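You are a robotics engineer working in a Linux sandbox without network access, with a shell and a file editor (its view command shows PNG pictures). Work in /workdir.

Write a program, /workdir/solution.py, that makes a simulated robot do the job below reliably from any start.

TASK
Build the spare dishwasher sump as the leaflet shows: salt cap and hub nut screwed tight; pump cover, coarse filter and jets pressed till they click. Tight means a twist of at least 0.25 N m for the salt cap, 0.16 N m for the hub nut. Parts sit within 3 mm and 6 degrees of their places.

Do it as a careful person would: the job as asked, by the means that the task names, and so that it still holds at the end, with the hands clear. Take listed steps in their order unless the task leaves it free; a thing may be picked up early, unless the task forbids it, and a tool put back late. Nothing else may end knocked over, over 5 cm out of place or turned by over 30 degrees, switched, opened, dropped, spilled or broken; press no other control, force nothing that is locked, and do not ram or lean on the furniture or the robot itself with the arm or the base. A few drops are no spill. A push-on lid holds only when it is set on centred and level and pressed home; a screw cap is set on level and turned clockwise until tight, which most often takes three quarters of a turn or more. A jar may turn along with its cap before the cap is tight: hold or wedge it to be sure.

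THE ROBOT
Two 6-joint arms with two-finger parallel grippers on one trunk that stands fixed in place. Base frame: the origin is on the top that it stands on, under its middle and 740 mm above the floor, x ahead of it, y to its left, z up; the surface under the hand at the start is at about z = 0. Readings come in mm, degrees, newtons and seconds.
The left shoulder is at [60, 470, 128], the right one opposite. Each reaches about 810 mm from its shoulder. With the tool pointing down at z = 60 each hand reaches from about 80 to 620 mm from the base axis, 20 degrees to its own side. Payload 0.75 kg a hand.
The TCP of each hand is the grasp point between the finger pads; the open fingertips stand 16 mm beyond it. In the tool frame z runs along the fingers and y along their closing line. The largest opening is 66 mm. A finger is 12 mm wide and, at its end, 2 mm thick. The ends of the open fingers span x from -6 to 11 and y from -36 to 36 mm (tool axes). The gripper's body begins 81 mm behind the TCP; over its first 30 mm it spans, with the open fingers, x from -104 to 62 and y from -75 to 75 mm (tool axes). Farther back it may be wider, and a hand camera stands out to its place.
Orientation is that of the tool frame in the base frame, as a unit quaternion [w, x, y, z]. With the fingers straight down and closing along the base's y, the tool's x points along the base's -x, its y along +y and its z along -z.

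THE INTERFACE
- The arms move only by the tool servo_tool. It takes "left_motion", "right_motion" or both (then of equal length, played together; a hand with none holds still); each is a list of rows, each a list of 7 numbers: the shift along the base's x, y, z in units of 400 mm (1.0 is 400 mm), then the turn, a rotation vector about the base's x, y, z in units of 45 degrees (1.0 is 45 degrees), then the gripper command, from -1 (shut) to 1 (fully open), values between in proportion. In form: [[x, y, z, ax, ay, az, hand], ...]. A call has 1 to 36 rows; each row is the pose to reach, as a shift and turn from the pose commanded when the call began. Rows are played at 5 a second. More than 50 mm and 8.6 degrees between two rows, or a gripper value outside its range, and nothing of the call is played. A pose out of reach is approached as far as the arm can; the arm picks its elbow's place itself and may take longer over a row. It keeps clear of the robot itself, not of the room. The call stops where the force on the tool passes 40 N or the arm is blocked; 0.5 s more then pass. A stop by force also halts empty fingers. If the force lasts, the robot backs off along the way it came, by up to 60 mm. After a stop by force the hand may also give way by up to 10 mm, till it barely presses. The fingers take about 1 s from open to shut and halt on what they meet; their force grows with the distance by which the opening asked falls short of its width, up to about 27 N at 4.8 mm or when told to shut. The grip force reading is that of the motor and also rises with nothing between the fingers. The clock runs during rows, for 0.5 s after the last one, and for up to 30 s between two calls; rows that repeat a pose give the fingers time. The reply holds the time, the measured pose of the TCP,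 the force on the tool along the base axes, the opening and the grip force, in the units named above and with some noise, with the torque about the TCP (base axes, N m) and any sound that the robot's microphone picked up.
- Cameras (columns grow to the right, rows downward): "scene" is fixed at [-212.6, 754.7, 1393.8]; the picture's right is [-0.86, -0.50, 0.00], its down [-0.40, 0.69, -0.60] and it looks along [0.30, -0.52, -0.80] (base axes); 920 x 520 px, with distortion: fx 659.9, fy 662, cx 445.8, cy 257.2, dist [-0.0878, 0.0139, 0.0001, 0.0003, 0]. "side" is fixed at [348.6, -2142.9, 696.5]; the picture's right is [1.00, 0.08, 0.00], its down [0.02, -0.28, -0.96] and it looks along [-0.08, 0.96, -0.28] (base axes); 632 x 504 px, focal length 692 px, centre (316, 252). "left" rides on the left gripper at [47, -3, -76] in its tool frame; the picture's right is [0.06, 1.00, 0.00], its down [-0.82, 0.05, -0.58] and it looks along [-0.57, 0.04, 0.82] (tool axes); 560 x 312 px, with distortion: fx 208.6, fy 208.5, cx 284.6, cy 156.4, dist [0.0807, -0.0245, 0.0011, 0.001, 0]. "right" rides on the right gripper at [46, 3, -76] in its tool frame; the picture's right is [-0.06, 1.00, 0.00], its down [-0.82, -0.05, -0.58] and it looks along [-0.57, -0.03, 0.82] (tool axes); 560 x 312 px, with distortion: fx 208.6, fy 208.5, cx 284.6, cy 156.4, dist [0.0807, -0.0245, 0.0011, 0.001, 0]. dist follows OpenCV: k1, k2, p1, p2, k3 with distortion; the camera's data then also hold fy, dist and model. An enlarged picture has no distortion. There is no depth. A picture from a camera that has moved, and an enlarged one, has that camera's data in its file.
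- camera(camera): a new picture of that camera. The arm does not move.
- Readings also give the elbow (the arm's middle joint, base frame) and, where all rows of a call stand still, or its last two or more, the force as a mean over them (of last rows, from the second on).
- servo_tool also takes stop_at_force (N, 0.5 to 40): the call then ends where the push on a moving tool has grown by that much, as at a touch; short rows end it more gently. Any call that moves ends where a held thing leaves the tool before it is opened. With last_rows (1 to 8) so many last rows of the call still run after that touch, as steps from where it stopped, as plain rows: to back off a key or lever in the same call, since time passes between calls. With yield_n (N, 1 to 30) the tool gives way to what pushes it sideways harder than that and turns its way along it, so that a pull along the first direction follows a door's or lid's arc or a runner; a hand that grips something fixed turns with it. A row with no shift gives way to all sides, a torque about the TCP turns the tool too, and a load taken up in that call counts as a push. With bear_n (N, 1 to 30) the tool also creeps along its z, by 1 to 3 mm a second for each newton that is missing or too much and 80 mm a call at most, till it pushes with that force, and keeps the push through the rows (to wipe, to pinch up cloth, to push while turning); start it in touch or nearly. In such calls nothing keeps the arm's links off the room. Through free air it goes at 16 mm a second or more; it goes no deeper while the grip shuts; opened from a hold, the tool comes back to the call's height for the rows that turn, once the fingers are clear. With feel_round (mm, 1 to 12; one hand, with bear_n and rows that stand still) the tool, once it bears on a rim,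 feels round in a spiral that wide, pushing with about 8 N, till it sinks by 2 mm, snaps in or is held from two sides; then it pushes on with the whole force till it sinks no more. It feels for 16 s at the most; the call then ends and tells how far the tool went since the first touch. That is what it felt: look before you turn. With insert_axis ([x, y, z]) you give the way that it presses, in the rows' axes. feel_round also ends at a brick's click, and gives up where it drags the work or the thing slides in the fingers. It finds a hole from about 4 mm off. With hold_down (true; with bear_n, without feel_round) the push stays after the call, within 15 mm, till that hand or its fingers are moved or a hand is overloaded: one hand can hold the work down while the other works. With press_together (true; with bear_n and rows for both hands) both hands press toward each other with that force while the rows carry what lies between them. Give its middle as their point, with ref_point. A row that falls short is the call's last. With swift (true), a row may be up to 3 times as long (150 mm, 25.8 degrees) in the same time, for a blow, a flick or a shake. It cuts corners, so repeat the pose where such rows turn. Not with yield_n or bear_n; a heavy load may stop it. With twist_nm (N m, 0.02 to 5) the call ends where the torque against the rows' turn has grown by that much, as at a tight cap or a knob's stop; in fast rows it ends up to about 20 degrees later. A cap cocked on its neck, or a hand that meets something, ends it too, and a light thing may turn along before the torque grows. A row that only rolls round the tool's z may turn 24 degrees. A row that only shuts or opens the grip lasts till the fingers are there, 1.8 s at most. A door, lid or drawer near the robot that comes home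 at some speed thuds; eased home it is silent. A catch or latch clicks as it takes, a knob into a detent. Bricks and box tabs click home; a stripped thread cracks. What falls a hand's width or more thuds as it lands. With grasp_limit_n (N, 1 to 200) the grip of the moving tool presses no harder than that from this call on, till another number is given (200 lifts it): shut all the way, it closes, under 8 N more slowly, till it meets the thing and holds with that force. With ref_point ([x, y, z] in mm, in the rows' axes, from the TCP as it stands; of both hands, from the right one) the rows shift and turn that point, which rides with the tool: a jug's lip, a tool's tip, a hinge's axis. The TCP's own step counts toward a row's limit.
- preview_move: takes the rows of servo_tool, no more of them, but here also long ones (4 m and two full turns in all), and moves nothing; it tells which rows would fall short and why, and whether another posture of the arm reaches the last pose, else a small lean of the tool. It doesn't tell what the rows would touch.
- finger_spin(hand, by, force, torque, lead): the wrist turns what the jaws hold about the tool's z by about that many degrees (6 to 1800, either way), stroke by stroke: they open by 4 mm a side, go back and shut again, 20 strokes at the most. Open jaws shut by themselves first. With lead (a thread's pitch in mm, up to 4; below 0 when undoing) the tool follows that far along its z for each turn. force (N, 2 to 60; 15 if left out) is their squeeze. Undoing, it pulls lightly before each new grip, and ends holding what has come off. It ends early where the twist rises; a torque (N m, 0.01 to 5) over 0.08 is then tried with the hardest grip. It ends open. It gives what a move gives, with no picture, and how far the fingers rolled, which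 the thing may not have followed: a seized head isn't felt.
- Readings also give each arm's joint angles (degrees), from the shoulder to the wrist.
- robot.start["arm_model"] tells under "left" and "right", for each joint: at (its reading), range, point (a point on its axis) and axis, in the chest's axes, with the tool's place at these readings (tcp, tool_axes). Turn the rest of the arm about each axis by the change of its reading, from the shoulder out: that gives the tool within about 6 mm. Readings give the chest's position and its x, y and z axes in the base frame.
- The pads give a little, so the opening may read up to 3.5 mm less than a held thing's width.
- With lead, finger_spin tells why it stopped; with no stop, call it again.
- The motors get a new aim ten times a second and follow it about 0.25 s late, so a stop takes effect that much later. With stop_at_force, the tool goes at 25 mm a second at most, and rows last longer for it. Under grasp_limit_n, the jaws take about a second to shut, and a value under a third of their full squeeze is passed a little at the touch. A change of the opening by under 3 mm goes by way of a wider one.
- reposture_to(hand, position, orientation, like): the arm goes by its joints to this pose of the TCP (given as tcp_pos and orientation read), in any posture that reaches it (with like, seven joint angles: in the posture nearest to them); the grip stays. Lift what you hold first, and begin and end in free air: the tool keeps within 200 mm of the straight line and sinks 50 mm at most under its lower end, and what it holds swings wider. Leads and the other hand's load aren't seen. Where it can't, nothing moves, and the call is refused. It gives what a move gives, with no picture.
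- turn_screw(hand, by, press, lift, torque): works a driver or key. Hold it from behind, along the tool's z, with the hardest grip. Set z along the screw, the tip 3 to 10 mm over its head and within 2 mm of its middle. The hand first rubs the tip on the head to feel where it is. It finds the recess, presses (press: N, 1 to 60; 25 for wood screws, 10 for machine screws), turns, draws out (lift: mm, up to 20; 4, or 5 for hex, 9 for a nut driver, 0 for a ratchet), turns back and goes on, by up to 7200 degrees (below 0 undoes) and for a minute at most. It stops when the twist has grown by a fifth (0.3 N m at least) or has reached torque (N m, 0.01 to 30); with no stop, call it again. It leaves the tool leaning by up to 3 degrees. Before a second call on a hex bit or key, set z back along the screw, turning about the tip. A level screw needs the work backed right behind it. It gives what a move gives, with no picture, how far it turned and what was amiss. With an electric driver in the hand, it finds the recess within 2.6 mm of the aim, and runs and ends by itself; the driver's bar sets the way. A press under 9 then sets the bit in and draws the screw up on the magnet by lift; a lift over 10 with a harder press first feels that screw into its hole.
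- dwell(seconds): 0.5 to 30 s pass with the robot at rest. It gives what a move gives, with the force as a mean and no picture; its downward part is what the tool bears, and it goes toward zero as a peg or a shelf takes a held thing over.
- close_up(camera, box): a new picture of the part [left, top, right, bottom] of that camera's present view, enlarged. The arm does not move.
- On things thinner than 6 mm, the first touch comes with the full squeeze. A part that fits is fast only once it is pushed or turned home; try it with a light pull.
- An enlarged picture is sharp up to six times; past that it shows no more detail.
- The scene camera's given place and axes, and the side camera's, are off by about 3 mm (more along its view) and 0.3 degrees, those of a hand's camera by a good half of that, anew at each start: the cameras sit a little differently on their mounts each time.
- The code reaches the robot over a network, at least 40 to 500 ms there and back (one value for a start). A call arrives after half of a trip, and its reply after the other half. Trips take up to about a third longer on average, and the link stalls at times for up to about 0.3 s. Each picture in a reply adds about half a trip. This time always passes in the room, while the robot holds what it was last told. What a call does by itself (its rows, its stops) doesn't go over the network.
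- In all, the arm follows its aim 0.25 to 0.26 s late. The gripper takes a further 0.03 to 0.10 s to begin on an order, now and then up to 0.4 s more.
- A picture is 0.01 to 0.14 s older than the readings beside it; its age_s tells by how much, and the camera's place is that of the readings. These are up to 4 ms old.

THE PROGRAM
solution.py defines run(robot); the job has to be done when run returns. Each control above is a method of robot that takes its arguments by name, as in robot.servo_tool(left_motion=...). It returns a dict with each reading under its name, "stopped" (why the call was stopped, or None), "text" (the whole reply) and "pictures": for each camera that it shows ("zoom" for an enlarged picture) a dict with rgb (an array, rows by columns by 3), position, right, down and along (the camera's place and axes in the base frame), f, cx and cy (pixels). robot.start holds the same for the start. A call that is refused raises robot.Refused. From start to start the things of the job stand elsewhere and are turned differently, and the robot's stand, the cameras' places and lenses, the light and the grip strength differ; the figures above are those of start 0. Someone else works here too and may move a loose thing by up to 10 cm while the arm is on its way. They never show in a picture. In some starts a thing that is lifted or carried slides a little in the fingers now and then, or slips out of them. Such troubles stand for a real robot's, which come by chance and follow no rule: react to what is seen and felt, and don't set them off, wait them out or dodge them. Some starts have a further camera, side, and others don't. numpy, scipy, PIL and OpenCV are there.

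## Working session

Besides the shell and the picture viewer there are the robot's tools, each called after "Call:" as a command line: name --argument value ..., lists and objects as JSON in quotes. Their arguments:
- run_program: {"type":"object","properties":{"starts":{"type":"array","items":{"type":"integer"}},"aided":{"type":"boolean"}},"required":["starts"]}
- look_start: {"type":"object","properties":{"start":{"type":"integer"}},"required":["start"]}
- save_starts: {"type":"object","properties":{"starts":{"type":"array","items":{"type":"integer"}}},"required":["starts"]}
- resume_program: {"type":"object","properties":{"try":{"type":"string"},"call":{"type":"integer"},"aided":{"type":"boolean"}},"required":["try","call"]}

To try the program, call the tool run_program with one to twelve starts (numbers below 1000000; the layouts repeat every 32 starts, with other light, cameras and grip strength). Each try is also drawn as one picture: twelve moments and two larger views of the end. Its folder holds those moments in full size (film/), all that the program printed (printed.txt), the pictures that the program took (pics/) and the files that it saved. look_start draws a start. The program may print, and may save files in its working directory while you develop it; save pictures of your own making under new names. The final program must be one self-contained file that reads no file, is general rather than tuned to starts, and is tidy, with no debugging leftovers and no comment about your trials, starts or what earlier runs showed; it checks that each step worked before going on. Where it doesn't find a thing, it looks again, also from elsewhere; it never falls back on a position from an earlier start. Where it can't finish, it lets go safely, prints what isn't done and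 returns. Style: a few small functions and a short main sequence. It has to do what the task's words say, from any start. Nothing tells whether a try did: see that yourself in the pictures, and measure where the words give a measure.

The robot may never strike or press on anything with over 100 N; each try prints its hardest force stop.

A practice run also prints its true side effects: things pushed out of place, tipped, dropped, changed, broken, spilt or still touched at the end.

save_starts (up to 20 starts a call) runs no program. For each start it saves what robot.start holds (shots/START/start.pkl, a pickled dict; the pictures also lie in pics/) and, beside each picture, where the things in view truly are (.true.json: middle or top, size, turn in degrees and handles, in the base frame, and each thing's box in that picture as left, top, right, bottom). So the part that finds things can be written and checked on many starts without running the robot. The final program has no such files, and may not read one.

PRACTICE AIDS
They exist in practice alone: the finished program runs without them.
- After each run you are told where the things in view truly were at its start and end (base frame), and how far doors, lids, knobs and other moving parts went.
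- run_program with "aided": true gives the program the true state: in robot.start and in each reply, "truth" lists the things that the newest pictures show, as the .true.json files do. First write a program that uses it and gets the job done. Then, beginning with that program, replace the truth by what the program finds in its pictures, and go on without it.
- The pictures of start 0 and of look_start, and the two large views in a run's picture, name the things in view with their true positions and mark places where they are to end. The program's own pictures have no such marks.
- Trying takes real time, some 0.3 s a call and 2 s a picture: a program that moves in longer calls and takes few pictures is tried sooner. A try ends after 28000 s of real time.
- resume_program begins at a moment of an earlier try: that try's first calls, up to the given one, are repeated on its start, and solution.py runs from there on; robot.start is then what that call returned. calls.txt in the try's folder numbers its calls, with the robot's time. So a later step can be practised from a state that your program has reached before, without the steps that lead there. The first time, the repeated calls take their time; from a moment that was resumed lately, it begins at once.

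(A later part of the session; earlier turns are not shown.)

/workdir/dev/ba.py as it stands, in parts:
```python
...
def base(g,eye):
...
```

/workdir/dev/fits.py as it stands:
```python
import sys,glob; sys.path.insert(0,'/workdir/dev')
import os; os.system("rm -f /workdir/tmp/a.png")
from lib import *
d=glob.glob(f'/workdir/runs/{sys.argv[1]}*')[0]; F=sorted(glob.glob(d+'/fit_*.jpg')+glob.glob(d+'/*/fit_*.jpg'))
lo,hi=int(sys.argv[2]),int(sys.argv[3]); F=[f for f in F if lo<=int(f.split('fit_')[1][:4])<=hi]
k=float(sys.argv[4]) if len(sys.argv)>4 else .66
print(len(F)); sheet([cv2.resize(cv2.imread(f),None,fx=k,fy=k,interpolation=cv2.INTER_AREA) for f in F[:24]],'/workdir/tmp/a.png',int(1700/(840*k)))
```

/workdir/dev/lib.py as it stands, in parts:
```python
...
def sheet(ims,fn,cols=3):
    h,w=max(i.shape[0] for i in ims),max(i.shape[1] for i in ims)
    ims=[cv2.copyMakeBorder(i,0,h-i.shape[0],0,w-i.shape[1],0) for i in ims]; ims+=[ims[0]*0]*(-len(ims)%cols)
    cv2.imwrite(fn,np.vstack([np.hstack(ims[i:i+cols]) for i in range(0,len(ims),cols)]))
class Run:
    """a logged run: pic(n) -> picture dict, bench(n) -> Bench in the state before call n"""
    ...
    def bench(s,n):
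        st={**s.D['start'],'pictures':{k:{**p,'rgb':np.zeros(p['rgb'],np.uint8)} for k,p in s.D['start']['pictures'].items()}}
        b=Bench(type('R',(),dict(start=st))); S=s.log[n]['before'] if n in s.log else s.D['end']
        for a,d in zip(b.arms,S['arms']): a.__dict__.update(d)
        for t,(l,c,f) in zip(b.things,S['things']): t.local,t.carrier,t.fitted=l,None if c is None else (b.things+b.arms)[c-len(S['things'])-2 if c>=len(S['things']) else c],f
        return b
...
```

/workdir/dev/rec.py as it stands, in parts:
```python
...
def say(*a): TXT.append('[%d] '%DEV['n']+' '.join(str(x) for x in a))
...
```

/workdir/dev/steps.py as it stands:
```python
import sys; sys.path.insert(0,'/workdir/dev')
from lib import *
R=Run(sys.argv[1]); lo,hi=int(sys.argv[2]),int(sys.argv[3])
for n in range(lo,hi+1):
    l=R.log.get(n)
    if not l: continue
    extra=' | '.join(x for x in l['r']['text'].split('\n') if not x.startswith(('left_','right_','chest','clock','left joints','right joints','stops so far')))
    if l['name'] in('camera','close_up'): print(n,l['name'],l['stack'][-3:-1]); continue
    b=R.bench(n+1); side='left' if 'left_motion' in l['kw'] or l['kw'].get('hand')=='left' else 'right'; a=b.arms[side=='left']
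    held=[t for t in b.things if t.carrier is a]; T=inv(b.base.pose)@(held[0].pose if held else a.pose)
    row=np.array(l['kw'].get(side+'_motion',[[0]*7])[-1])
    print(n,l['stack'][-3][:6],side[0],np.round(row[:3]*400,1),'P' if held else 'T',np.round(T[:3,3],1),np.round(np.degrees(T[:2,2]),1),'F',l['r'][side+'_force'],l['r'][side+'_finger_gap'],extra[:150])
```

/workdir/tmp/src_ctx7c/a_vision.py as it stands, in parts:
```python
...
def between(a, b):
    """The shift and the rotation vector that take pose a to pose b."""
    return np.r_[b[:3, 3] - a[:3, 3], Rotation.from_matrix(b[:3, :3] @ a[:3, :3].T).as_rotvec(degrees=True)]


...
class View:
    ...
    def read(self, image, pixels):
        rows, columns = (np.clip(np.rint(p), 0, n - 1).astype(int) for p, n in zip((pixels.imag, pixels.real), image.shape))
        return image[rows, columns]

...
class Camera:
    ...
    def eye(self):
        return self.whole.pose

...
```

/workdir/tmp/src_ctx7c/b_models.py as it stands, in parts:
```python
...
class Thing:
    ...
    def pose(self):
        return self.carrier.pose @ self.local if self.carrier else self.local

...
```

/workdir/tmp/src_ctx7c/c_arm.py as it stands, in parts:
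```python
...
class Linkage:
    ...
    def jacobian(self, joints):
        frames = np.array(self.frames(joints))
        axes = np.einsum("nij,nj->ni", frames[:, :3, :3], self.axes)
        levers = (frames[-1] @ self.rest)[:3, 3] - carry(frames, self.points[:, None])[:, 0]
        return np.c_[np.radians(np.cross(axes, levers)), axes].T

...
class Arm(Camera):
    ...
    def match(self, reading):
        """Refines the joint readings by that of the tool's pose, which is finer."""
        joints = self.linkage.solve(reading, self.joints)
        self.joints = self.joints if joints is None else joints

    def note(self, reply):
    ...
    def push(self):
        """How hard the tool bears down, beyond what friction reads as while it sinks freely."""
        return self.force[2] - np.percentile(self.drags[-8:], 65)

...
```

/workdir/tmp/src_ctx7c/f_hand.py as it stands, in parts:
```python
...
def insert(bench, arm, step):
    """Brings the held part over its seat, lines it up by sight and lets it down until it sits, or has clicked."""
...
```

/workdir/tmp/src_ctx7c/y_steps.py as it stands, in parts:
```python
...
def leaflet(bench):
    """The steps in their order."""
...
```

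```bash
cd /workdir && python3 dev/steps.py 030_start1002 136 179 | cut -c1-150
```

```text
136 close_up ['sight', 'shoot']
137 grip_p l [0. 0. 0.] P [-137.8  231.3    0. ] [0. 0.] F [0.1, 1.0, 6.3] 50.3 
138 lift l [-0.7 -0.1 35. ] P [-139.   237.8   24.9] [ 0.4 -1.7] F [0.2, -0.6, -7.0] 50.3 
139 travel l [-0.8 -0.1 52.2] P [-138.1  235.3   78.7] [ 0.5 -1.7] F [0.5, -0.7, -5.4] 50.3 
140 travel l [ 129.9 -139.6   -0.8] P [-22.7  81.7  79.6] [-0.3  1. ] F [-9.9, 16.2, -4.0] 50.3 
141 travel l [  2.8   2.5 -17.6] P [-20.1  84.   66.4] [0.1 0.3] F [1.5, -1.7, 3.5] 50.3 
142 camera ['look_at_seat', 'shoot']
143 close_up ['look_at_seat', 'shoot']
144 lower l [ 1.   0.4 -8.6] P [-21.4  86.1  54.6] [ 0.1 -0.1] F [1.9, -3.9, 3.2] 50.3 
145 lower l [ 1.5 -1.  -4.7] P [-20.8  85.7  51.2] [ 0.2 -0.2] F [-2.4, 4.7, 1.0] 50.3 
146 lower l [ 0.7 -0.5 -3.6] P [-19.1  84.1  44.9] [-0.1  0.1] F [4.4, -6.8, 3.1] 50.3 
147 lower l [-0.9  0.7 -2.5] P [-18.4  84.8  42.8] [-0.2 -0.1] F [3.0, -4.9, 3.5] 50.3 
148 lower l [-1.4  0.1 -2.5] P [-18.7  85.3  39.5] [-0.2 -0.2] F [6.2, -10.7, 7.2] 50.3 
149 lower l [-1.1 -0.3 -2.4] P [-18.6  85.2  39.4] [-0.3  0. ] F [6.8, -11.8, 9.4] 50.3 
150 instal l [0. 0. 0.] P [-22.8  87.9  33.8] [-1.1  1.1] F [1.8, -3.2, 4.0] 50.4 the left tool went since the first touch: [-5.2, 3.3, -5.6] | stoppe
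151 lower l [ 0. -0. -7.] P [-22.9  87.7  33.6] [-1.1  1.6] F [3.7, -6.9, 11.4] 50.4 
152 lower l [ 0.1 -0.  -7. ] P [-22.8  87.5  33.3] [-1.4  2. ] F [1.2, -2.0, 15.8] 50.4 
153 lift l [-0.3  0.1 45. ] P [-22.8  88.3  65.1] [-1.   1.2] F [-6.0, 11.0, -4.2] 50.4 
154 travel l [-0.1  0.1 15. ] P [-22.8  88.3  80.2] [-1.   1.2] F [-6.0, 11.6, -5.1] 50.4 
155 travel l [ 4.1 -4.   0.1] P [-21.7  84.2  82.7] [-0.   0.1] F [-9.2, 15.7, -5.4] 50.4 
156 travel l [  1.7   0.7 -20.7] P [-19.3  83.6  62.5] [-0.1  0.1] F [3.2, -6.3, 3.9] 50.4 
157 camera ['look_at_seat', 'shoot']
158 close_up ['look_at_seat', 'shoot']
159 lower l [-2.2  4.6 -5.2] P [-20.7  86.5  52. ] [-0.1 -0.1] F [-8.7, 13.8, -2.9] 50.4 
160 lower l [ 0.9 -1.4 -3.8] P [-19.8  85.2  49.9] [-0.2  0.1] F [-3.9, 5.2, 1.6] 50.4 
161 lower l [ 0.  -0.3 -3.1] P [-19.7  84.5  44.6] [ 0.  -0.1] F [-6.4, 10.6, -2.1] 50.4 
162 lower l [-0.6  0.5 -2.5] P [-20.6  86.2  31.6] [ 0.5 -1.1] F [10.6, -17.8, 2.2] 50.4 
163 lower l [-0.1 -0.1 -3. ] P [-20.5  86.1  31.6] [ 0.3 -0.7] F [11.6, -18.4, 4.3] 50.4 
164 lower l [-0. -0. -3.] P [-20.4  85.9  31.7] [ 0.2 -0.3] F [10.2, -16.6, 7.3] 50.4 
165 lower l [-0. -0. -3.] P [-20.4  85.9  31.7] [ 0.2 -0.3] F [10.5, -15.9, 8.4] 50.4 
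166 lower l [-0.1 -0.1 -7. ] P [-20.2  85.5  31.8] [-0.2  0.6] F [7.2, -13.7, 14.0] 50.4 
167 lift l [-10.8  18.4  44.9] P [-28.6 103.1  58.6] [ 0.5 -0.8] F [12.3, -21.1, 1.4] 50.4 
168 travel l [ 0.2  0.2 15. ] P [-29.7 104.5  80.5] [ 0.3 -0.5] F [-5.1, 9.9, -5.0] 50.4 
169 travel l [-139.   -26.7   -7.2] P [-170.1   86.9   70.8] [ 0.1 -0.8] F [4.8, -20.0, 2.2] 50.4 
170 travel l [  0.9  -0.3 -45.8] P [-167.6   87.5   25. ] [-0.1  0.1] F [5.2, -17.5, -1.3] 50.4 
171 close_up ['set_down', 'shoot']
172 lower l [-0.9 -4.4 -5.6] P [-170.    87.8   25.5] [-0.  -0.2] F [5.6, -18.0, -0.6] 50.4 
173 lower l [ 1.2 -1.5 -3.5] P [-168.8   85.3   25.3] [-0.1  0.4] F [2.9, -12.1, 1.3] 50.4 
174 lower l [-0.1  0.4 -3.4] P [-168.7   85.6   24.1] [-0.   0.6] F [0.7, -4.8, 0.5] 50.4 
175 lower l [-0.2 -0.1 -3. ] P [-168.9   86.3   24.4] [-0.   0.4] F [-1.7, 7.4, -1.5] 50.4 
176 lower l [-0.  -0.6 -3.1] P [-168.7   85.3   24.4] [0.1 0.2] F [-4.7, 14.1, 0.1] 50.4 
177 lower l [-0.4  0.5 -3.1] T [-167.8   81.4   74.2] [-2.  8.] F [-0.4, 1.0, 6.5] 50.4 
178 let_go l [0. 0. 0.] T [-167.5   82.    71. ] [-2.1  8.4] F [-2.9, 11.0, -1.2] 60.4 
179 lift l [ 0.   0.3 50. ] T [-167.5   82.5  105.9] [-2.3  9.8] F [0.1, -0.9, -5.4] 60.4 
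```

```bash
cd /workdir && cat > dev/bias.py <<'EOF'
"""bias.py: lateral position (estimated) of parts once inside their guide, in the out/tangent frame"""
import sys; sys.path.insert(0,'/workdir/dev')
import pickle,glob,collections,numpy as np
np.set_printoptions(suppress=True,linewidth=200,precision=2)
D=collections.defaultdict(list)
for pre in sys.argv[1:]:
  for d in sorted(glob.glob(f'/workdir/runs/{pre}*/desc.pkl')):
    for s in pickle.load(open(d,'rb')):
        r=np.array(s['rows'])
        if r[0,2]<s['lead']+4: continue
        o=s['out'][:2]; t=np.array([-o[1],o[0]])
        k=np.argmax(r[:,5]<s['lead']+0.7) if (r[:,5]<s['lead']+0.7).any() else len(r)-1
        ok=r[-1,5]<s['lead']-4
        D[s['part'],s['side']].append([r[k,3:5]@o,r[k,3:5]@t,r[-1,3:5]@o,r[-1,3:5]@t,r[-1,5],ok,r[k-1,3:5]@o,r[k-1,3:5]@t,r[k-1,5]-s['lead']])
for p,v in D.items():
    v=np.array(v); ok=v[:,5]>0
    print('%-22s'%(' '.join(p)),len(v),ok.sum(),'at rim',v[ok,:2].mean(0),v[ok,:2].std(0),'end',v[ok,2:5].mean(0),v[ok,2:5].std(0))
    if p[0] in('fine filter','flat sieve'):
        print('   fails'); print(v[~ok][:,[6,7,8,0,1]].T); print('   ok'); print(v[ok][:,[6,7,8,0,1,2,3]].T)
EOF
python3 dev/bias.py 019 020 023 030
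```

```text
pump impeller right    48 40 at rim [-0.11  0.03] [0.69 0.57] end [ 0.68  0.13 -0.14] [0.49 0.51 0.75]
pump cover right       47 40 at rim [-0.23  0.01] [0.57 0.57] end [ 0.3  -0.05  0.2 ] [0.4  0.42 0.39]
fine filter left       47 35 at rim [-0.46  0.1 ] [0.57 0.79] end [ 0.65 -0.31  0.4 ] [0.98 0.76 3.7 ]
   fails
[[ 0.04  0.68 -0.27  0.16  0.85 -0.58  0.11  0.16  0.82  2.14 -0.1   0.93]
 [-0.04  1.56 -1.26 -0.24 -0.92 -1.1   0.48  0.72  1.34 -0.68 -1.47 -0.72]
 [ 2.46  1.79  0.77  2.47  4.01  1.78  0.97  4.6   2.81  3.06  3.21  1.17]
 [ 0.74  0.15  0.03  0.99 -0.18 -0.33 -0.58  0.16  0.27 -1.25 -0.43  0.06]
 [ 0.04 -0.12 -1.23 -0.28  0.33 -1.3   0.33  0.43  1.36 -0.74 -1.25 -0.49]]
   ok
[[ -2.26   0.66  -0.51   0.67  -1.22   0.24   0.81   0.88   1.13  -1.46  -0.21  -0.7    0.3    2.34   0.55   0.26  -1.67  -0.16  -0.77   1.74   0.93  -1.26   0.56   2.3    0.89   1.11  -0.12   0.03
    0.57  -3.57  -0.51   0.17   0.16  -0.32  -1.8 ]
 [  1.02   0.02   0.82  -1.06  -0.43   0.69  -0.6    2.61  -0.45  -0.52   0.46   0.44   0.05  -0.53   0.31   0.34  -0.4   -0.85  -0.52   0.03  -0.81   0.15   0.24   0.49   0.72   0.96   0.87   0.05
    0.1    0.44   0.04   0.45   0.37  -0.85  -1.73]
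 [  4.12   3.41   1.36   5.45   0.71   3.91   4.65   6.45   9.23   6.66   1.55   0.94   2.02 -29.72   5.3    4.18   4.92   2.37   1.53   2.37   3.06   8.85   1.85   3.35   4.54   4.52   5.32   2.59
    4.64   2.51   1.71   2.52   5.55   1.16   2.56]
 [ -1.2   -0.32  -0.15  -0.92  -0.35  -0.29   1.04  -0.87   0.04  -0.93  -0.26  -0.13  -0.13  -1.26  -1.87  -0.88  -0.4    0.14  -1.37  -0.23  -0.42  -0.45  -0.4   -0.49  -0.2   -0.81  -0.82  -0.43
   -1.34   0.34  -0.73   0.42  -0.58  -0.26   0.28]
 [  0.42   0.89  -0.24   0.11  -1.27   0.63   0.57   1.98  -0.68  -0.91   0.46  -0.07   0.2    1.8    0.08  -0.4    0.22   0.02  -0.45  -1.23  -1.11   0.47  -0.03   2.19  -0.2    0.54  -0.36  -0.41
   -0.02   0.14  -0.86   0.58   0.39   0.15  -0.2 ]
 [  1.55   2.79   1.01  -0.86   2.06   1.25   1.92  -0.16  -0.25  -0.65   0.22   0.    -0.95   2.34   0.37   0.16   1.86   0.53   1.24   0.55   0.38   1.28   1.86   0.01  -0.45   0.14  -0.8    1.2
   -0.53   0.23   0.17   0.25   1.63   0.34   1.87]
 [  0.06  -0.48  -0.91  -0.1   -1.03  -0.46  -0.86   1.33  -1.24  -0.52   1.54  -0.1   -0.08  -0.53  -0.39  -0.77  -1.16   0.21  -1.08   0.98  -1.02  -0.52  -0.51   1.67  -0.02   0.1   -1.    -0.67
    0.07  -1.6   -0.88  -0.03  -0.96   0.1   -0.13]]
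flat sieve left        47 45 at rim [-0.35 -0.04] [0.74 0.77] end [ 0.42 -0.07 -0.5 ] [0.93 0.87 0.59]
   fails
[[ 0.91 -0.03]
 [ 1.2  -0.77]
 [ 2.49  2.51]
 [-0.33  0.41]
 [ 1.27 -0.65]]
   ok
[[ 0.22  1.16  0.63  0.25  0.35  0.97 -0.24  1.8   1.03  0.29 -1.24  0.81 -0.65 -0.44  0.66 -0.3  -1.03  2.5   0.82 -0.08  1.19 -0.12  0.28  0.82  1.04  0.23  1.93  0.33 -0.07  0.05 -0.92 -0.96
  -0.26 -0.26 -0.75 -0.01  0.37  0.37  0.33  0.35  1.8   0.69  0.39 -1.69  2.15]
 [-0.76 -0.46  1.26 -0.54  0.59 -0.58  0.29 -0.74  2.23 -0.38  0.07 -0.31  0.18  0.28 -0.37 -0.76  0.54 -0.27 -0.75  0.97 -1.57  0.01  0.01  0.68  0.58  0.86 -0.59  0.87  0.01  1.33 -0.18 -0.2
   0.22  0.37 -0.46 -2.47  1.13 -0.56  2.15 -0.    0.01  0.37 -0.62 -1.69  0.17]
 [ 0.77 12.31 10.21  2.39  3.46  1.03  1.82  5.85  5.01  1.62  1.61  3.74  2.02  0.76  1.65  2.08  1.07  7.39  2.71  0.9   1.98  1.65  5.28  6.14  3.66  5.56  6.72  3.4   3.03  1.57  3.33  5.3
   1.63  0.87  4.5   1.32  1.18  5.73  1.49  1.2   1.48  1.35  0.94  2.35  7.03]
 [ 0.52 -2.12 -0.44  0.72  0.39 -0.04 -0.52 -1.01 -1.43 -0.8  -0.9  -0.39 -0.48 -0.66 -2.15  1.23 -0.3   0.13  0.68  0.5  -0.34 -0.79 -0.81 -0.97 -0.87 -0.25 -0.4  -0.87 -0.28 -1.04  0.02 -0.23
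  -0.07  0.11 -1.02 -0.81  1.22 -0.59 -0.56  0.51 -1.27  0.18  0.67  0.21 -0.22]
 [ 0.53 -0.23  0.21 -0.18 -1.03 -0.89 -0.2   0.09  0.65 -0.73  0.12 -0.41  0.    2.2  -0.4   0.14  0.44 -0.6   0.47  0.15  0.25  0.18 -0.13  0.05 -1.04  0.9  -0.72  1.79 -0.65  0.08 -0.1  -0.51
   0.09  0.4  -0.44 -1.98 -0.94 -0.59  2.11 -0.12 -0.16 -0.48  0.28 -0.6   0.25]
 [-0.2   2.02  0.47  0.46  1.03  1.05  1.54  0.26 -0.37 -0.55 -0.08  1.04  0.9   1.99  0.83  2.07  2.36 -1.83  0.29 -0.2   0.62  0.76 -1.11  0.69 -1.2   0.14  1.71  0.52  0.2   0.01  0.46  0.1
  -0.11  1.24 -0.15  0.78  0.08  0.55  0.45 -1.46  0.77 -0.24 -0.52 -0.37  2.03]
 [ 0.31  0.28  1.35  1.08 -1.65  0.25 -0.43  1.63  0.65 -0.89  0.54  1.58 -0.43 -0.1  -1.03  0.36 -0.08  0.63  0.32 -0.8  -0.17 -0.35  0.53 -0.82 -0.96  0.24 -0.57  1.81 -0.4   0.81 -0.42 -1.34
  -0.09  0.03 -0.35 -1.32 -1.69 -0.65 -1.42 -0.07 -0.65 -1.04  0.7   0.71  0.8 ]]
coarse filter left     46 44 at rim [-0.36  0.21] [0.78 1.19] end [ 0.07 -0.28  0.03] [1.05 1.09 0.43]
salt seal right        49 45 at rim [-0.25  0.01] [0.73 0.54] end [ 0.25 -0.05 -0.45] [0.71 0.41 2.85]
salt cap right         45 45 at rim [-0.1   0.12] [0.68 0.63] end [-0.1  -0.15  8.34] [0.71 0.34 0.27]
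thrust ring right      45 45 at rim [-0.12 -0.09] [0.57 0.63] end [ 0.5   0.04 -0.88] [0.49 0.36 0.35]
spray arm right        43 43 at rim [-0.12  0.17] [0.5  0.61] end [ 0.4   0.2  -0.47] [0.48 0.37 0.59]
hub washer right       45 43 at rim [ 0.05 -0.08] [0.59 0.49] end [ 0.48 -0.05  0.11] [0.4  0.44 0.38]
hub nut right          43 43 at rim [0.23 0.12] [0.47 0.68] end [0.63 0.3  8.62] [0.58 0.57 0.31]
orange jet right       85 85 at rim [-0.11 -0.11] [0.65 0.62] end [ 0.75 -0.2  -6.69] [1.57 1.11 1.7 ]
blue jet right         179 179 at rim [-0.14  0.05] [0.55 0.71] end [ 0.03 -0.5  -4.44] [0.68 0.84 2.94]
fine filter right      3 3 at rim [0.   0.52] [0.56 0.64] end [ 0.46  0.2  -0.39] [0.69 0.21 0.46]
   fails
[]
   ok
[[-0.4  -0.7   0.41]
 [ 0.73 -2.41 -0.24]
 [ 1.05  1.03  9.32]
 [ 0.47  0.32 -0.78]
 [ 0.91 -0.37  1.03]
 [ 0.5  -0.4   1.28]
 [ 0.21 -0.06  0.45]]
orange jet left        1 1 at rim [-0.07 -0.87] [0. 0.] end [-0.28 -0.46 -7.86] [0. 0. 0.]
```

```bash
cd /workdir && cat > dev/holds.py <<'EOF'
import sys,glob,re,collections,numpy as np
np.set_printoptions(suppress=True,linewidth=200,precision=2)
D=collections.defaultdict(list)
for pre in sys.argv[1:]:
  for f in sorted(glob.glob(f'/workdir/runs/{pre}*/say.txt')):
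    seen=set(); L=open(f).read().split('\n')
    for i,l in enumerate(L):
        m=re.match(r'\[\d+\] (hold|check|look33|look36) ([a-z ]+?) [\d. ]*\[([^\]]*)\] \[?([\d.]+)',l)
        if m and (m[1],m[2]) not in seen:
            seen.add((m[1],m[2])); D[m[1],m[2]].append([*map(float,m[3].split()),float(m[4]),'RIM' in L[i+1]])
for k in sorted(D):
    v=np.array(D[k])
    if k[0]=='hold' or k[1]=='fine filter': print('%-22s'%' '.join(k),len(v),np.median(v[:,:7],0),1.48*np.median(abs(v[:,:6]-np.median(v[:,:6],0)),0))
v=np.array(D['hold','fine filter']); print(v[v[:,7]>0][:,[0,2,4,6]].T); print(v[v[:,7]==0][:,[0,2,4,6]].T)
EOF
python3 dev/holds.py 019 020 023 030; rm -f tmp/a.png; python3 dev/fits.py 030_start1002 136 171 0.6
```

```text
check fine filter      46 [ 0.34 -0.23 -0.26 -0.02 -0.15  0.    0.81] [0.47 0.61 0.33 0.63 0.57 0.  ]
hold blue jet          43 [-0.38 -0.24  1.1  -0.16 -0.27 -0.01  0.61] [0.38 0.09 0.43 0.16 0.46 0.01]
hold coarse filter     46 [-0.93  0.13 -0.96 -0.01 -0.62  0.    0.51] [1.32 0.19 0.95 0.12 0.41 0.01]
hold fine filter       47 [ 0.07  0.   -0.74  0.07  0.2   0.    0.72] [1.26 0.15 0.77 0.19 0.21 0.  ]
hold flat sieve        46 [-0.35  0.16 -0.06  0.04 -0.61  0.01  0.6 ] [0.9  0.18 0.7  0.21 0.61 0.01]
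hold hub nut           43 [-0.39  0.09  0.48 -0.06 -0.3   0.    0.66] [0.89 0.09 0.53 0.16 0.24 0.  ]
hold hub washer        43 [-0.22 -0.14  0.93  0.03 -0.81  0.    0.64] [0.53 0.06 0.44 0.06 0.22 0.01]
hold orange jet        43 [-0.42 -0.2   1.14  0.06 -0.11 -0.01  0.66] [0.53 0.1  0.46 0.19 0.77 0.01]
hold pump cover        47 [ 0.32 -0.14  0.24 -0.12  0.87 -0.01  0.68] [0.43 0.07 0.81 0.12 0.18 0.  ]
hold pump impeller     47 [ 0.39 -0.11 -0.12 -0.09  0.01 -0.01  0.73] [0.43 0.09 0.61 0.16 0.43 0.  ]
hold salt cap          46 [-0.05 -0.14  0.52 -0.03 -0.42  0.    0.67] [0.33 0.06 0.52 0.12 0.22 0.  ]
hold salt seal         46 [-0.07 -0.14  0.98  0.03 -0.82  0.    0.82] [0.4  0.06 0.66 0.1  0.53 0.  ]
hold spray arm         43 [ 0.3  -0.23  0.25 -0.03 -0.54 -0.03  0.56] [0.75 0.12 0.56 0.1  0.31 0.16]
hold thrust ring       45 [-0.01 -0.12  0.64  0.09 -0.15  0.    0.74] [0.34 0.06 0.33 0.06 0.44 0.  ]
look33 fine filter     35 [0.   0.   0.55 0.   0.   0.   0.6 ] [0.22 0.21 0.64 0.   0.   0.  ]
look36 fine filter     35 [-0.06  0.04  0.65  0.    0.    0.    0.68] [0.21 0.19 0.71 0.   0.   0.  ]
[[ 1.63  2.18 -1.4   0.89  0.23 -1.89 -2.56  1.34 -0.04 -0.06  2.85]
 [-1.1   0.28 -0.37 -0.38 -1.18 -1.17 -1.26  0.13 -0.61 -0.74 -1.63]
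 [ 0.5   0.13  0.17  0.3   0.06 -0.09  0.35  0.2   0.16  0.35  0.44]
 [ 0.73  0.72  0.74  0.67  0.57  0.72  0.72  0.72  0.72  0.72  0.73]]
[[-0.62 -0.74 -1.32 -0.48  0.69 -0.83  1.59 -0.78 -0.32  2.05  1.   -1.24 -0.98 -0.82  0.36 -0.6   0.45 -0.34  0.54  0.34  0.38  0.24  0.96 -0.99  1.22  1.65 -0.25 -1.24  0.53  0.02  0.07  1.73
   1.46  0.7  -0.32 -1.66]
 [-1.52 -1.09 -0.76 -1.68 -1.59 -1.35 -0.11  3.59 -0.91  0.23 -0.31 -1.27  8.71  0.1   3.54 -0.59  2.43 -0.83 -0.84 -0.42 -2.16  0.31  0.72 -0.97 -0.12 -1.16 -1.98  9.71 -1.21 -0.58 -1.62 -1.77
  -0.36 -0.47 -0.96 -0.51]
 [ 0.09  0.09  0.08  0.22  0.33  0.26  0.04  0.83  0.38  0.5   0.1   0.27  0.24 -0.08 -0.33  0.53  0.4   0.16 -0.05  0.16  0.06  0.21 -0.07  0.16  0.24  0.25  0.24 -1.05  0.11  0.26  0.43  0.44
  -0.07  0.37 -0.1   0.04]
 [ 0.72  0.7   0.73  0.71  0.73  0.69  0.62  0.76  0.64  0.68  0.73  0.74  0.49  0.71  0.74  0.7   0.7   0.64  0.74  0.74  0.74  0.66  0.69  0.69  0.76  0.72  0.7   0.53  0.75  0.7   0.71  0.74
   0.68  0.71  0.73  0.74]]
11
```

View /workdir/tmp/a.png

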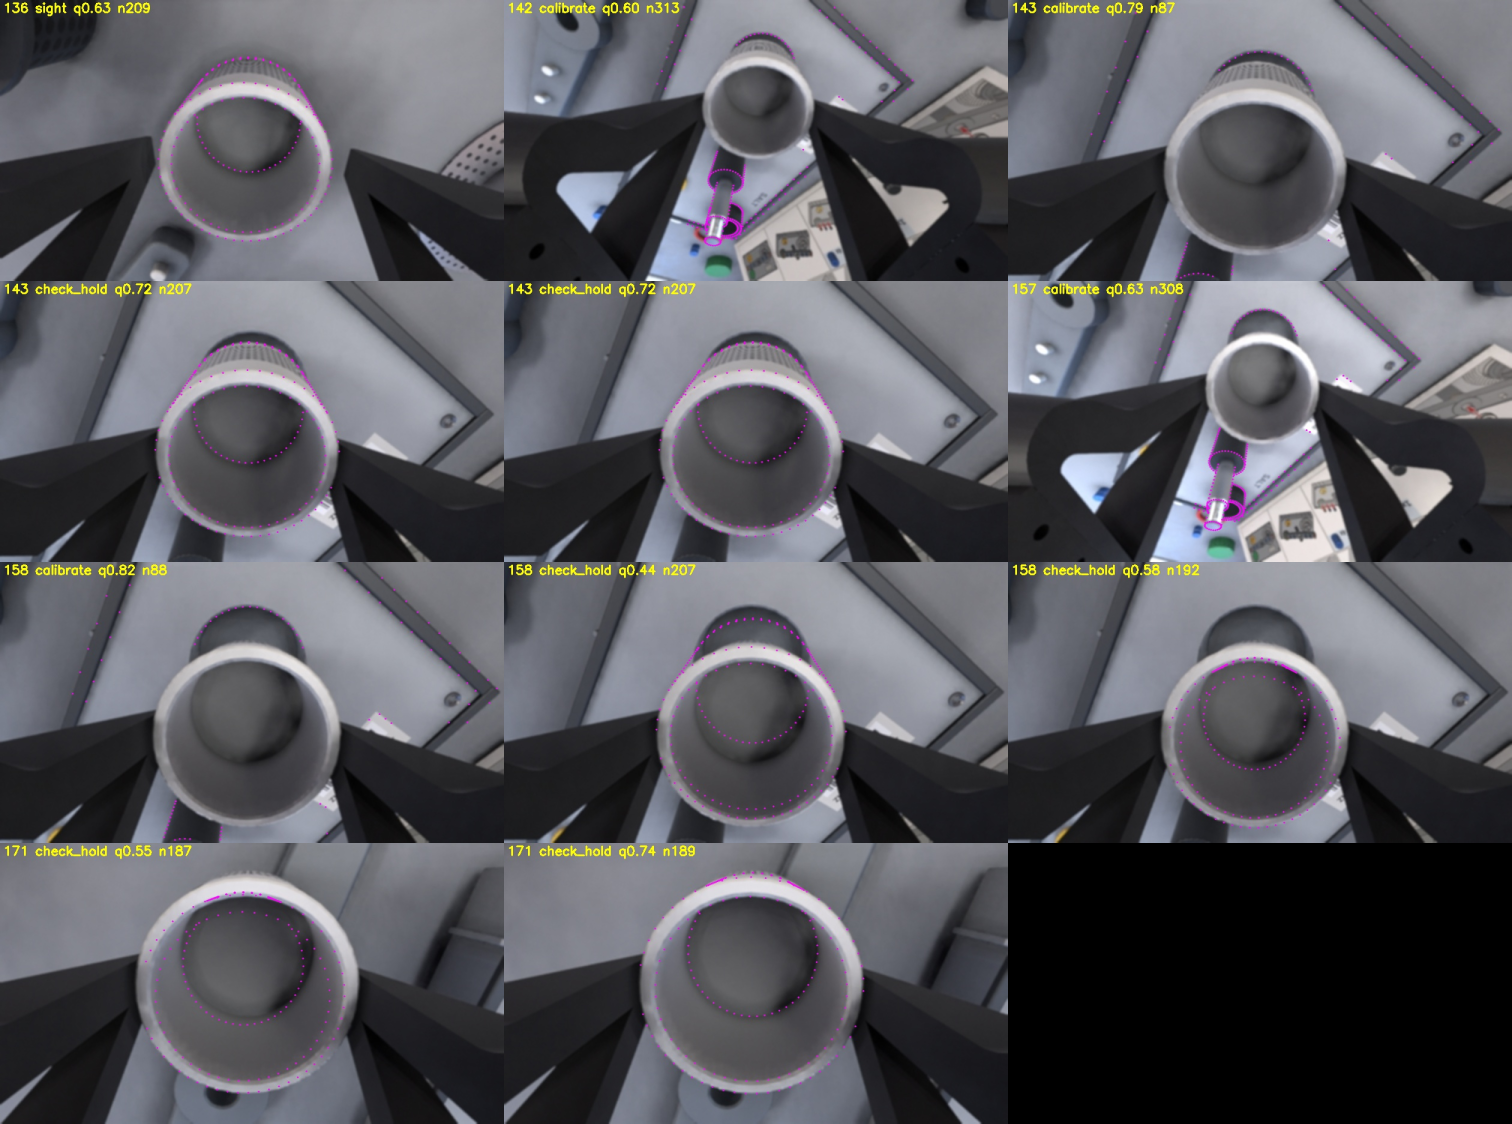

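```bash
cd /workdir && cat > dev/push.py <<'EOF'
"""push.py PREFIX...: Fz against the shoulder's torque in descents"""
import sys; sys.path.insert(0,'/workdir/dev')
from lib import *
import os
for pre in sys.argv[1:]:
  for d in sorted(glob.glob(f'/workdir/runs/{pre}*')):
    if os.path.exists(d+'/push.pkl'): continue
    R=Run(os.path.basename(d)); b=R.bench(1); steps=leaflet(b); rows=[]
    def setb(n):
        S=R.log[n]['before'] if n in R.log else R.D['end']
        for a,dd in zip(b.arms,S['arms']): a.__dict__.update(dd)
        for t,(l,c,f) in zip(b.things,S['things']): t.local,t.carrier,t.fitted=l,None if c is None else (b.things+b.arms)[c],f
    for n in sorted(R.log):
        l=R.log[n]
        if l['name']!='servo_tool': continue
        side='left' if 'left_motion' in l['kw'] else 'right'; a=b.arms[side=='left']
        setb(n); z0=a.pose[2,3]; q0=a.joints.copy(); st=next((s for s in steps if s.part.carrier is a),None)
        a.note(l['r']); J=a.linkage.jacobian(a.joints); F=np.array(l['r'][side+'_force']); T=np.array(l['r'][side+'_torque'])
        tau=F@J[:3]*180/np.pi+1000*T@J[3:]
        who='insert' if 'insert' in l['stack'] else 'set_down' if 'set_down' in l['stack'] else 'pick' if 'pick' in l['stack'] else l['stack'][-3]
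        rows.append(dict(n=n,side=side,who=who,lower='lower' in l['stack'],go=l['stack'][-2]=='go',part=st and st.part.name,lead=st and st.lead,h=st and (st.part.pose-st.seat)[2,3],z=a.pose[2,3],dz=a.pose[2,3]-z0,F=F,tau=tau,lever=J[2]*180/np.pi,dq=a.joints-q0,q=a.joints.copy(),cmd=np.array(l['kw'][side+'_motion'][-1][:3])*400,heard=l['r'].get('heard')))
    pickle.dump(rows,open(d+'/push.pkl','wb'))
EOF
time python3 dev/push.py 023 030; python3 - <<'EOF'
import pickle,numpy as np
np.set_printoptions(suppress=True,linewidth=200,precision=1)
for r in pickle.load(open('/workdir/runs/030_start1002/push.pkl','rb')):
    if 56<=r['n']<=72 or 140<=r['n']<=177: print(r['n'],r['who'],r['side'][0],'h %5.1f dz %5.1f'%(r['h'] or 0,r['dz']),'Fz %5.1f'%r['F'][2],'sh %5.1f'%(r['tau'][1]/r['lever'][1]),r['tau']/1000,r['dq'])
EOF
```

```text
56 insert r h  44.7 dz -27.6 Fz   4.5 sh   3.9 [ 0.4 -1.6 -1.8  0.2 -0.2  0. ] [ 0.   2.1  2.6  0.1 -5.3 -0.1]
59 insert r h  35.3 dz  -9.3 Fz   4.9 sh   4.4 [ 0.2 -1.8 -1.6  0.1 -0.1 -0. ] [-0.   1.1  0.3 -0.1 -0.4  0.1]
60 insert r h  30.1 dz  -5.2 Fz   3.6 sh   3.2 [-0.2 -1.3 -1.4 -0.1 -0.2 -0. ] [-0.   0.5  0.4  0.  -0.9  0. ]
61 insert r h  25.4 dz  -4.7 Fz   3.9 sh   3.7 [ 0.1 -1.5 -1.7  0.1 -0.3  0. ] [-0.   0.1  0.8  0.1 -0.8 -0.1]
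62 insert r h  23.0 dz  -2.5 Fz   3.7 sh   3.3 [-0.2 -1.3 -1.2 -0.1 -0.  -0. ] [ 0.1  0.3  0.  -0.1 -0.3  0.3]
63 insert r h  21.4 dz  -1.6 Fz   3.9 sh   3.4 [ 0.1 -1.4 -1.3  0.1 -0.  -0. ] [-0.   0.3 -0.1  0.  -0.2 -0. ]
64 insert r h  17.9 dz  -3.4 Fz   2.7 sh   2.7 [ 0.2 -1.1 -1.7  0.2 -0.5  0. ] [-0.  -0.   0.7  0.  -1.1 -0.1]
65 insert r h  16.2 dz  -1.7 Fz   4.7 sh   4.2 [ 0.1 -1.7 -1.5  0.1 -0.   0. ] [-0.  -0.1  0.5  0.1 -0.7 -0.1]
66 insert r h  12.1 dz  -4.1 Fz  -0.1 sh  -0.7 [ 0.1  0.3  2.  -0.1  1.  -0. ] [ 0.   0.7 -0.1 -0.   0.   0. ]
67 insert r h  11.3 dz  -0.8 Fz   3.9 sh   3.6 [-0.  -1.4 -1.1  0.   0.  -0. ] [ 0.   0.1  0.   0.  -0.1 -0. ]
68 insert r h   8.2 dz  -3.2 Fz   4.6 sh   4.3 [ 0.2 -1.7 -1.7  0.2 -0.2  0. ] [ 0.   0.4  0.  -0.  -0.3  0. ]
69 insert r h   5.1 dz  -3.1 Fz   4.3 sh   3.9 [-0.  -1.5 -1.3  0.1 -0.   0. ] [ 0.   0.2  0.4 -0.1 -0.7  0. ]
70 insert r h   2.0 dz  -3.1 Fz   5.0 sh   4.6 [-0.1 -1.9 -1.6 -0.  -0.1  0. ] [-0.   0.3  0.2  0.  -0.5  0.1]
71 insert r h  -0.4 dz  -2.4 Fz   7.4 sh   7.0 [ 0.3 -2.8 -2.1  0.1  0.   0. ] [-0.   0.2  0.2  0.  -0.4 -0. ]
72 insert r h  -0.6 dz  -0.1 Fz  14.5 sh  13.6 [-0.2 -5.5 -3.8 -0.   0.2 -0. ] [-0.   0.   0.   0.  -0.2 -0. ]
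140 insert l h  69.6 dz   1.0 Fz  -4.0 sh  -3.4 [0.4 1.8 4.5 0.1 3.6 0. ] [ -6.2  36.4 -57.1   0.3  17.8  -2.2]
141 insert l h  56.4 dz -13.1 Fz   3.5 sh   3.1 [-0.3 -1.7 -1.2  0.  -0.2  0. ] [-0.4  0.7  1.3  0.1 -1.2 -0.4]
144 insert l h  44.6 dz -11.6 Fz   3.2 sh   2.9 [ 0.2 -1.6 -1.6  0.2 -0.6 -0. ] [ 0.1 -0.3  2.8 -0.3 -2.4  0.1]
145 insert l h  41.2 dz  -3.4 Fz   1.0 sh   0.4 [-0.1 -0.2  1.   0.   1.3 -0. ] [-0.1  0.4 -0.   0.1 -0.2 -0.2]
146 insert l h  34.9 dz  -6.3 Fz   3.1 sh   3.1 [-0.3 -1.7 -2.4  0.  -1.4  0. ] [-0.1  0.2  0.8 -0.1 -1.4  0. ]
147 insert l h  32.8 dz  -2.1 Fz   3.5 sh   3.4 [-0.  -1.8 -2.   0.1 -0.9 -0. ] [-0.   0.1  0.3 -0.2 -0.2  0.1]
148 insert l h  29.5 dz  -3.3 Fz   7.2 sh   7.5 [-0.  -4.1 -4.6 -0.  -2.2 -0. ] [ 0.  -0.   0.7 -0.1 -0.6  0.2]
149 insert l h  29.4 dz  -0.1 Fz   9.4 sh   9.8 [ 0.  -5.3 -5.5 -0.1 -2.5  0. ] [-0.  -0.2  0.3  0.  -0.3 -0. ]
150 insert l h  23.8 dz  -5.6 Fz   4.0 sh   4.3 [-0.  -2.3 -2.1  0.1 -0.8  0. ] [ 0.4 -2.6  5.7 -0.2 -4.5  0.3]
151 insert l h  23.6 dz  -0.2 Fz  11.4 sh  11.5 [ 0.1 -6.1 -5.   0.2 -1.4  0. ] [-0.  -0.5  0.9  0.1 -0.9 -0.2]
152 insert l h  23.3 dz  -0.3 Fz  15.8 sh  15.3 [-0.  -8.2 -5.   0.1 -0.2 -0. ] [ 0.  -0.5  0.9 -0.  -1.   0.1]
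153 lift l h  55.1 dz  31.8 Fz  -4.2 sh  -3.9 [-0.2  2.1  3.6 -0.1  2.3  0. ] [-0.   0.2 -6.4 -0.   7.2 -0. ]
154 insert l h  70.2 dz  15.1 Fz  -5.1 sh  -4.5 [-0.3  2.4  3.8 -0.2  2.4 -0. ] [-0.  -0.  -2.9 -0.   2.9 -0. ]
155 insert l h  72.7 dz   2.5 Fz  -5.4 sh  -4.7 [ 0.2  2.6  4.6 -0.2  3.4 -0. ] [-0.1  3.2 -6.3  0.4  4.4 -0.3]
156 insert l h  52.5 dz -20.2 Fz   3.9 sh   3.6 [ 0.2 -1.9 -2.3  0.1 -1.2 -0. ] [-0.2  0.3  3.4 -0.  -3.6 -0. ]
159 insert l h  42.0 dz  -5.5 Fz  -2.9 sh  -3.0 [0.3 1.6 2.7 0.  2.9 0. ] [ -0.1  14.7 -26.    0.6  22.4   0.1]
160 insert l h  39.9 dz  -2.1 Fz   1.6 sh   1.0 [ 0.4 -0.5  0.7  0.   1.6  0. ] [-0.   0.1  0.2 -0.  -0.6 -0. ]
161 insert l h  34.6 dz  -5.2 Fz  -2.1 sh  -2.2 [ 0.1  1.2  2.  -0.1  2.1  0. ] [-0.   1.2 -1.3  0.1  0.4  0. ]
162 insert l h  21.6 dz -13.0 Fz   2.2 sh   3.2 [-0.2 -1.7 -3.3 -0.1 -3.7  0. ] [-0.   0.   2.6  0.  -1.6  0.1]
163 insert l h  21.6 dz   0.0 Fz   4.3 sh   5.2 [-0.5 -2.8 -4.1 -0.3 -3.8  0.1] [-0.  -1.4  2.6 -0.  -1.7 -0.1]
164 insert l h  21.7 dz   0.1 Fz   7.3 sh   8.0 [-0.4 -4.3 -4.6 -0.2 -3.2  0.1] [-0.  -1.1  2.1  0.  -1.4  0.1]
165 insert l h  21.7 dz   0.0 Fz   8.4 sh   9.0 [-0.7 -4.8 -4.8 -0.3 -3.   0.1] [ 0. -0.  0. -0. -0. -0.]
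166 insert l h  21.8 dz   0.1 Fz  14.0 sh  14.2 [ 0.3 -7.7 -5.8  0.1 -2.1  0.1] [-0.  -2.2  4.2  0.1 -2.9 -0. ]
167 lift l h  48.6 dz  26.7 Fz   1.4 sh   2.3 [-0.1 -1.2 -4.6 -0.  -4.9  0. ] [-0.  -4.8  4.3 -0.   2.1 -0.3]
168 set_down l h  70.5 dz  21.9 Fz  -5.0 sh  -4.4 [-0.3  2.3  2.7 -0.3  1.8  0. ] [ 0.  -0.2 -3.9  0.   3.7  0.3]
169 set_down l h  60.8 dz  -9.7 Fz   2.2 sh   1.5 [ 0.1 -0.8 -4.4  0.2 -3.7 -0. ] [ 16.1 -10.1  20.3  -0.8 -10.1  -3.5]
170 set_down l h  15.0 dz -45.8 Fz  -1.3 sh  -0.1 [-0.4  0.  -3.9 -0.1 -3.4  0. ] [-0.3 -0.   8.7  0.  -9.6  0.1]
172 set_down l h  15.5 dz  -6.4 Fz  -0.6 sh   0.7 [-0.5 -0.4 -4.3 -0.2 -3.5 -0. ] [ 0.1 -0.8  2.5  0.6 -3.6  0.2]
173 set_down l h  15.3 dz  -0.2 Fz   1.3 sh   2.1 [ 0.1 -1.  -3.2  0.1 -2.2  0. ] [-0.1  0.  -0.1 -0.  -0.5 -0.1]
174 set_down l h  14.1 dz  -1.2 Fz   0.5 sh   0.9 [ 0.2 -0.4 -1.3  0.2 -0.9  0.1] [-0.1 -0.2  0.6  0.1 -0.6 -0.4]
175 set_down l h  14.4 dz   0.3 Fz  -1.5 sh  -2.2 [-0.1  1.1  2.3  0.   1.4 -0. ] [ 0.  -0.  -0.  -0.   0.2  0. ]
176 set_down l h  14.4 dz  -0.0 Fz   0.1 sh  -0.9 [ 0.6  0.5  3.5 -0.   2.7  0. ] [-0.   0.5 -0.8  0.   0.6 -0.1]
177 set_down l h  14.3 dz  -0.1 Fz   6.5 sh   5.9 [ 0.1 -2.9 -1.2 -0.1  0.6 -0. ] [ 0.1  0.  -0.  -0.1 -0.   0.3]
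real	0m33.682s
user	0m33.590s
sys	0m0.212s
```

```bash
cd /workdir && ls runs/030_start1002 | grep -v fit_ ; ls runs/030_start1002/film; python3 - <<'EOF'
import sys; sys.path.insert(0,'/workdir/dev')
from lib import *
R=Run('030_start1002')
b=R.bench(172); print('base',between(np.eye(4),b.base.pose))
for t in b.things[:18]:
    if t.pose is not None: print(t.name,t.pose[:3,3].round(),t.carrier and t.carrier.name)
ims=[cv2.resize(cv2.imread(R.files[n]),(840,468)) for n in sorted(R.files) if 171<=n<=190][:4]
print([n for n in sorted(R.files) if 171<=n<=190])
sheet(ims,'/workdir/tmp/a.png',2)
EOF
```

```text
calls.txt
desc.pkl
film
film.png
log.pkl
pics
printed.txt
push.pkl
say.txt
solution.py
00_0s.png
01_53s.png
02_93s.png
03_117s.png
04_165s.png
05_210s.png
06_301s.png
07_380s.png
08_531s.png
09_658s.png
10_857s.png
11_923s.png
base [349.38 -74.45   0.     0.     0.     3.87]
base [349. -74.   0.] None
spray arm [186. -58.   0.] None
flat sieve [334. 191.   0.] None
salt cap [ 505. -374.    0.] None
salt seal [ 432. -283.    0.] None
pump cover [ 309. -152.   32.] base
fine filter [176.   6.  32.] left
coarse filter [107. 144.   0.] None
pump impeller [ 309. -152.   10.] base
hub nut [436. 153.   0.] None
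thrust ring [ 287. -278.    0.] None
hub washer [ 364. -270.    0.] None
blue jet [ 299. -404.    0.] None
blue jet [ 264. -324.    0.] None
blue jet [ 373. -409.    0.] None
blue jet [ 435. -346.    0.] None
orange jet [ 313. -359.    0.] None
orange jet [ 344. -312.    0.] None
[171, 182, 186, 189]
```

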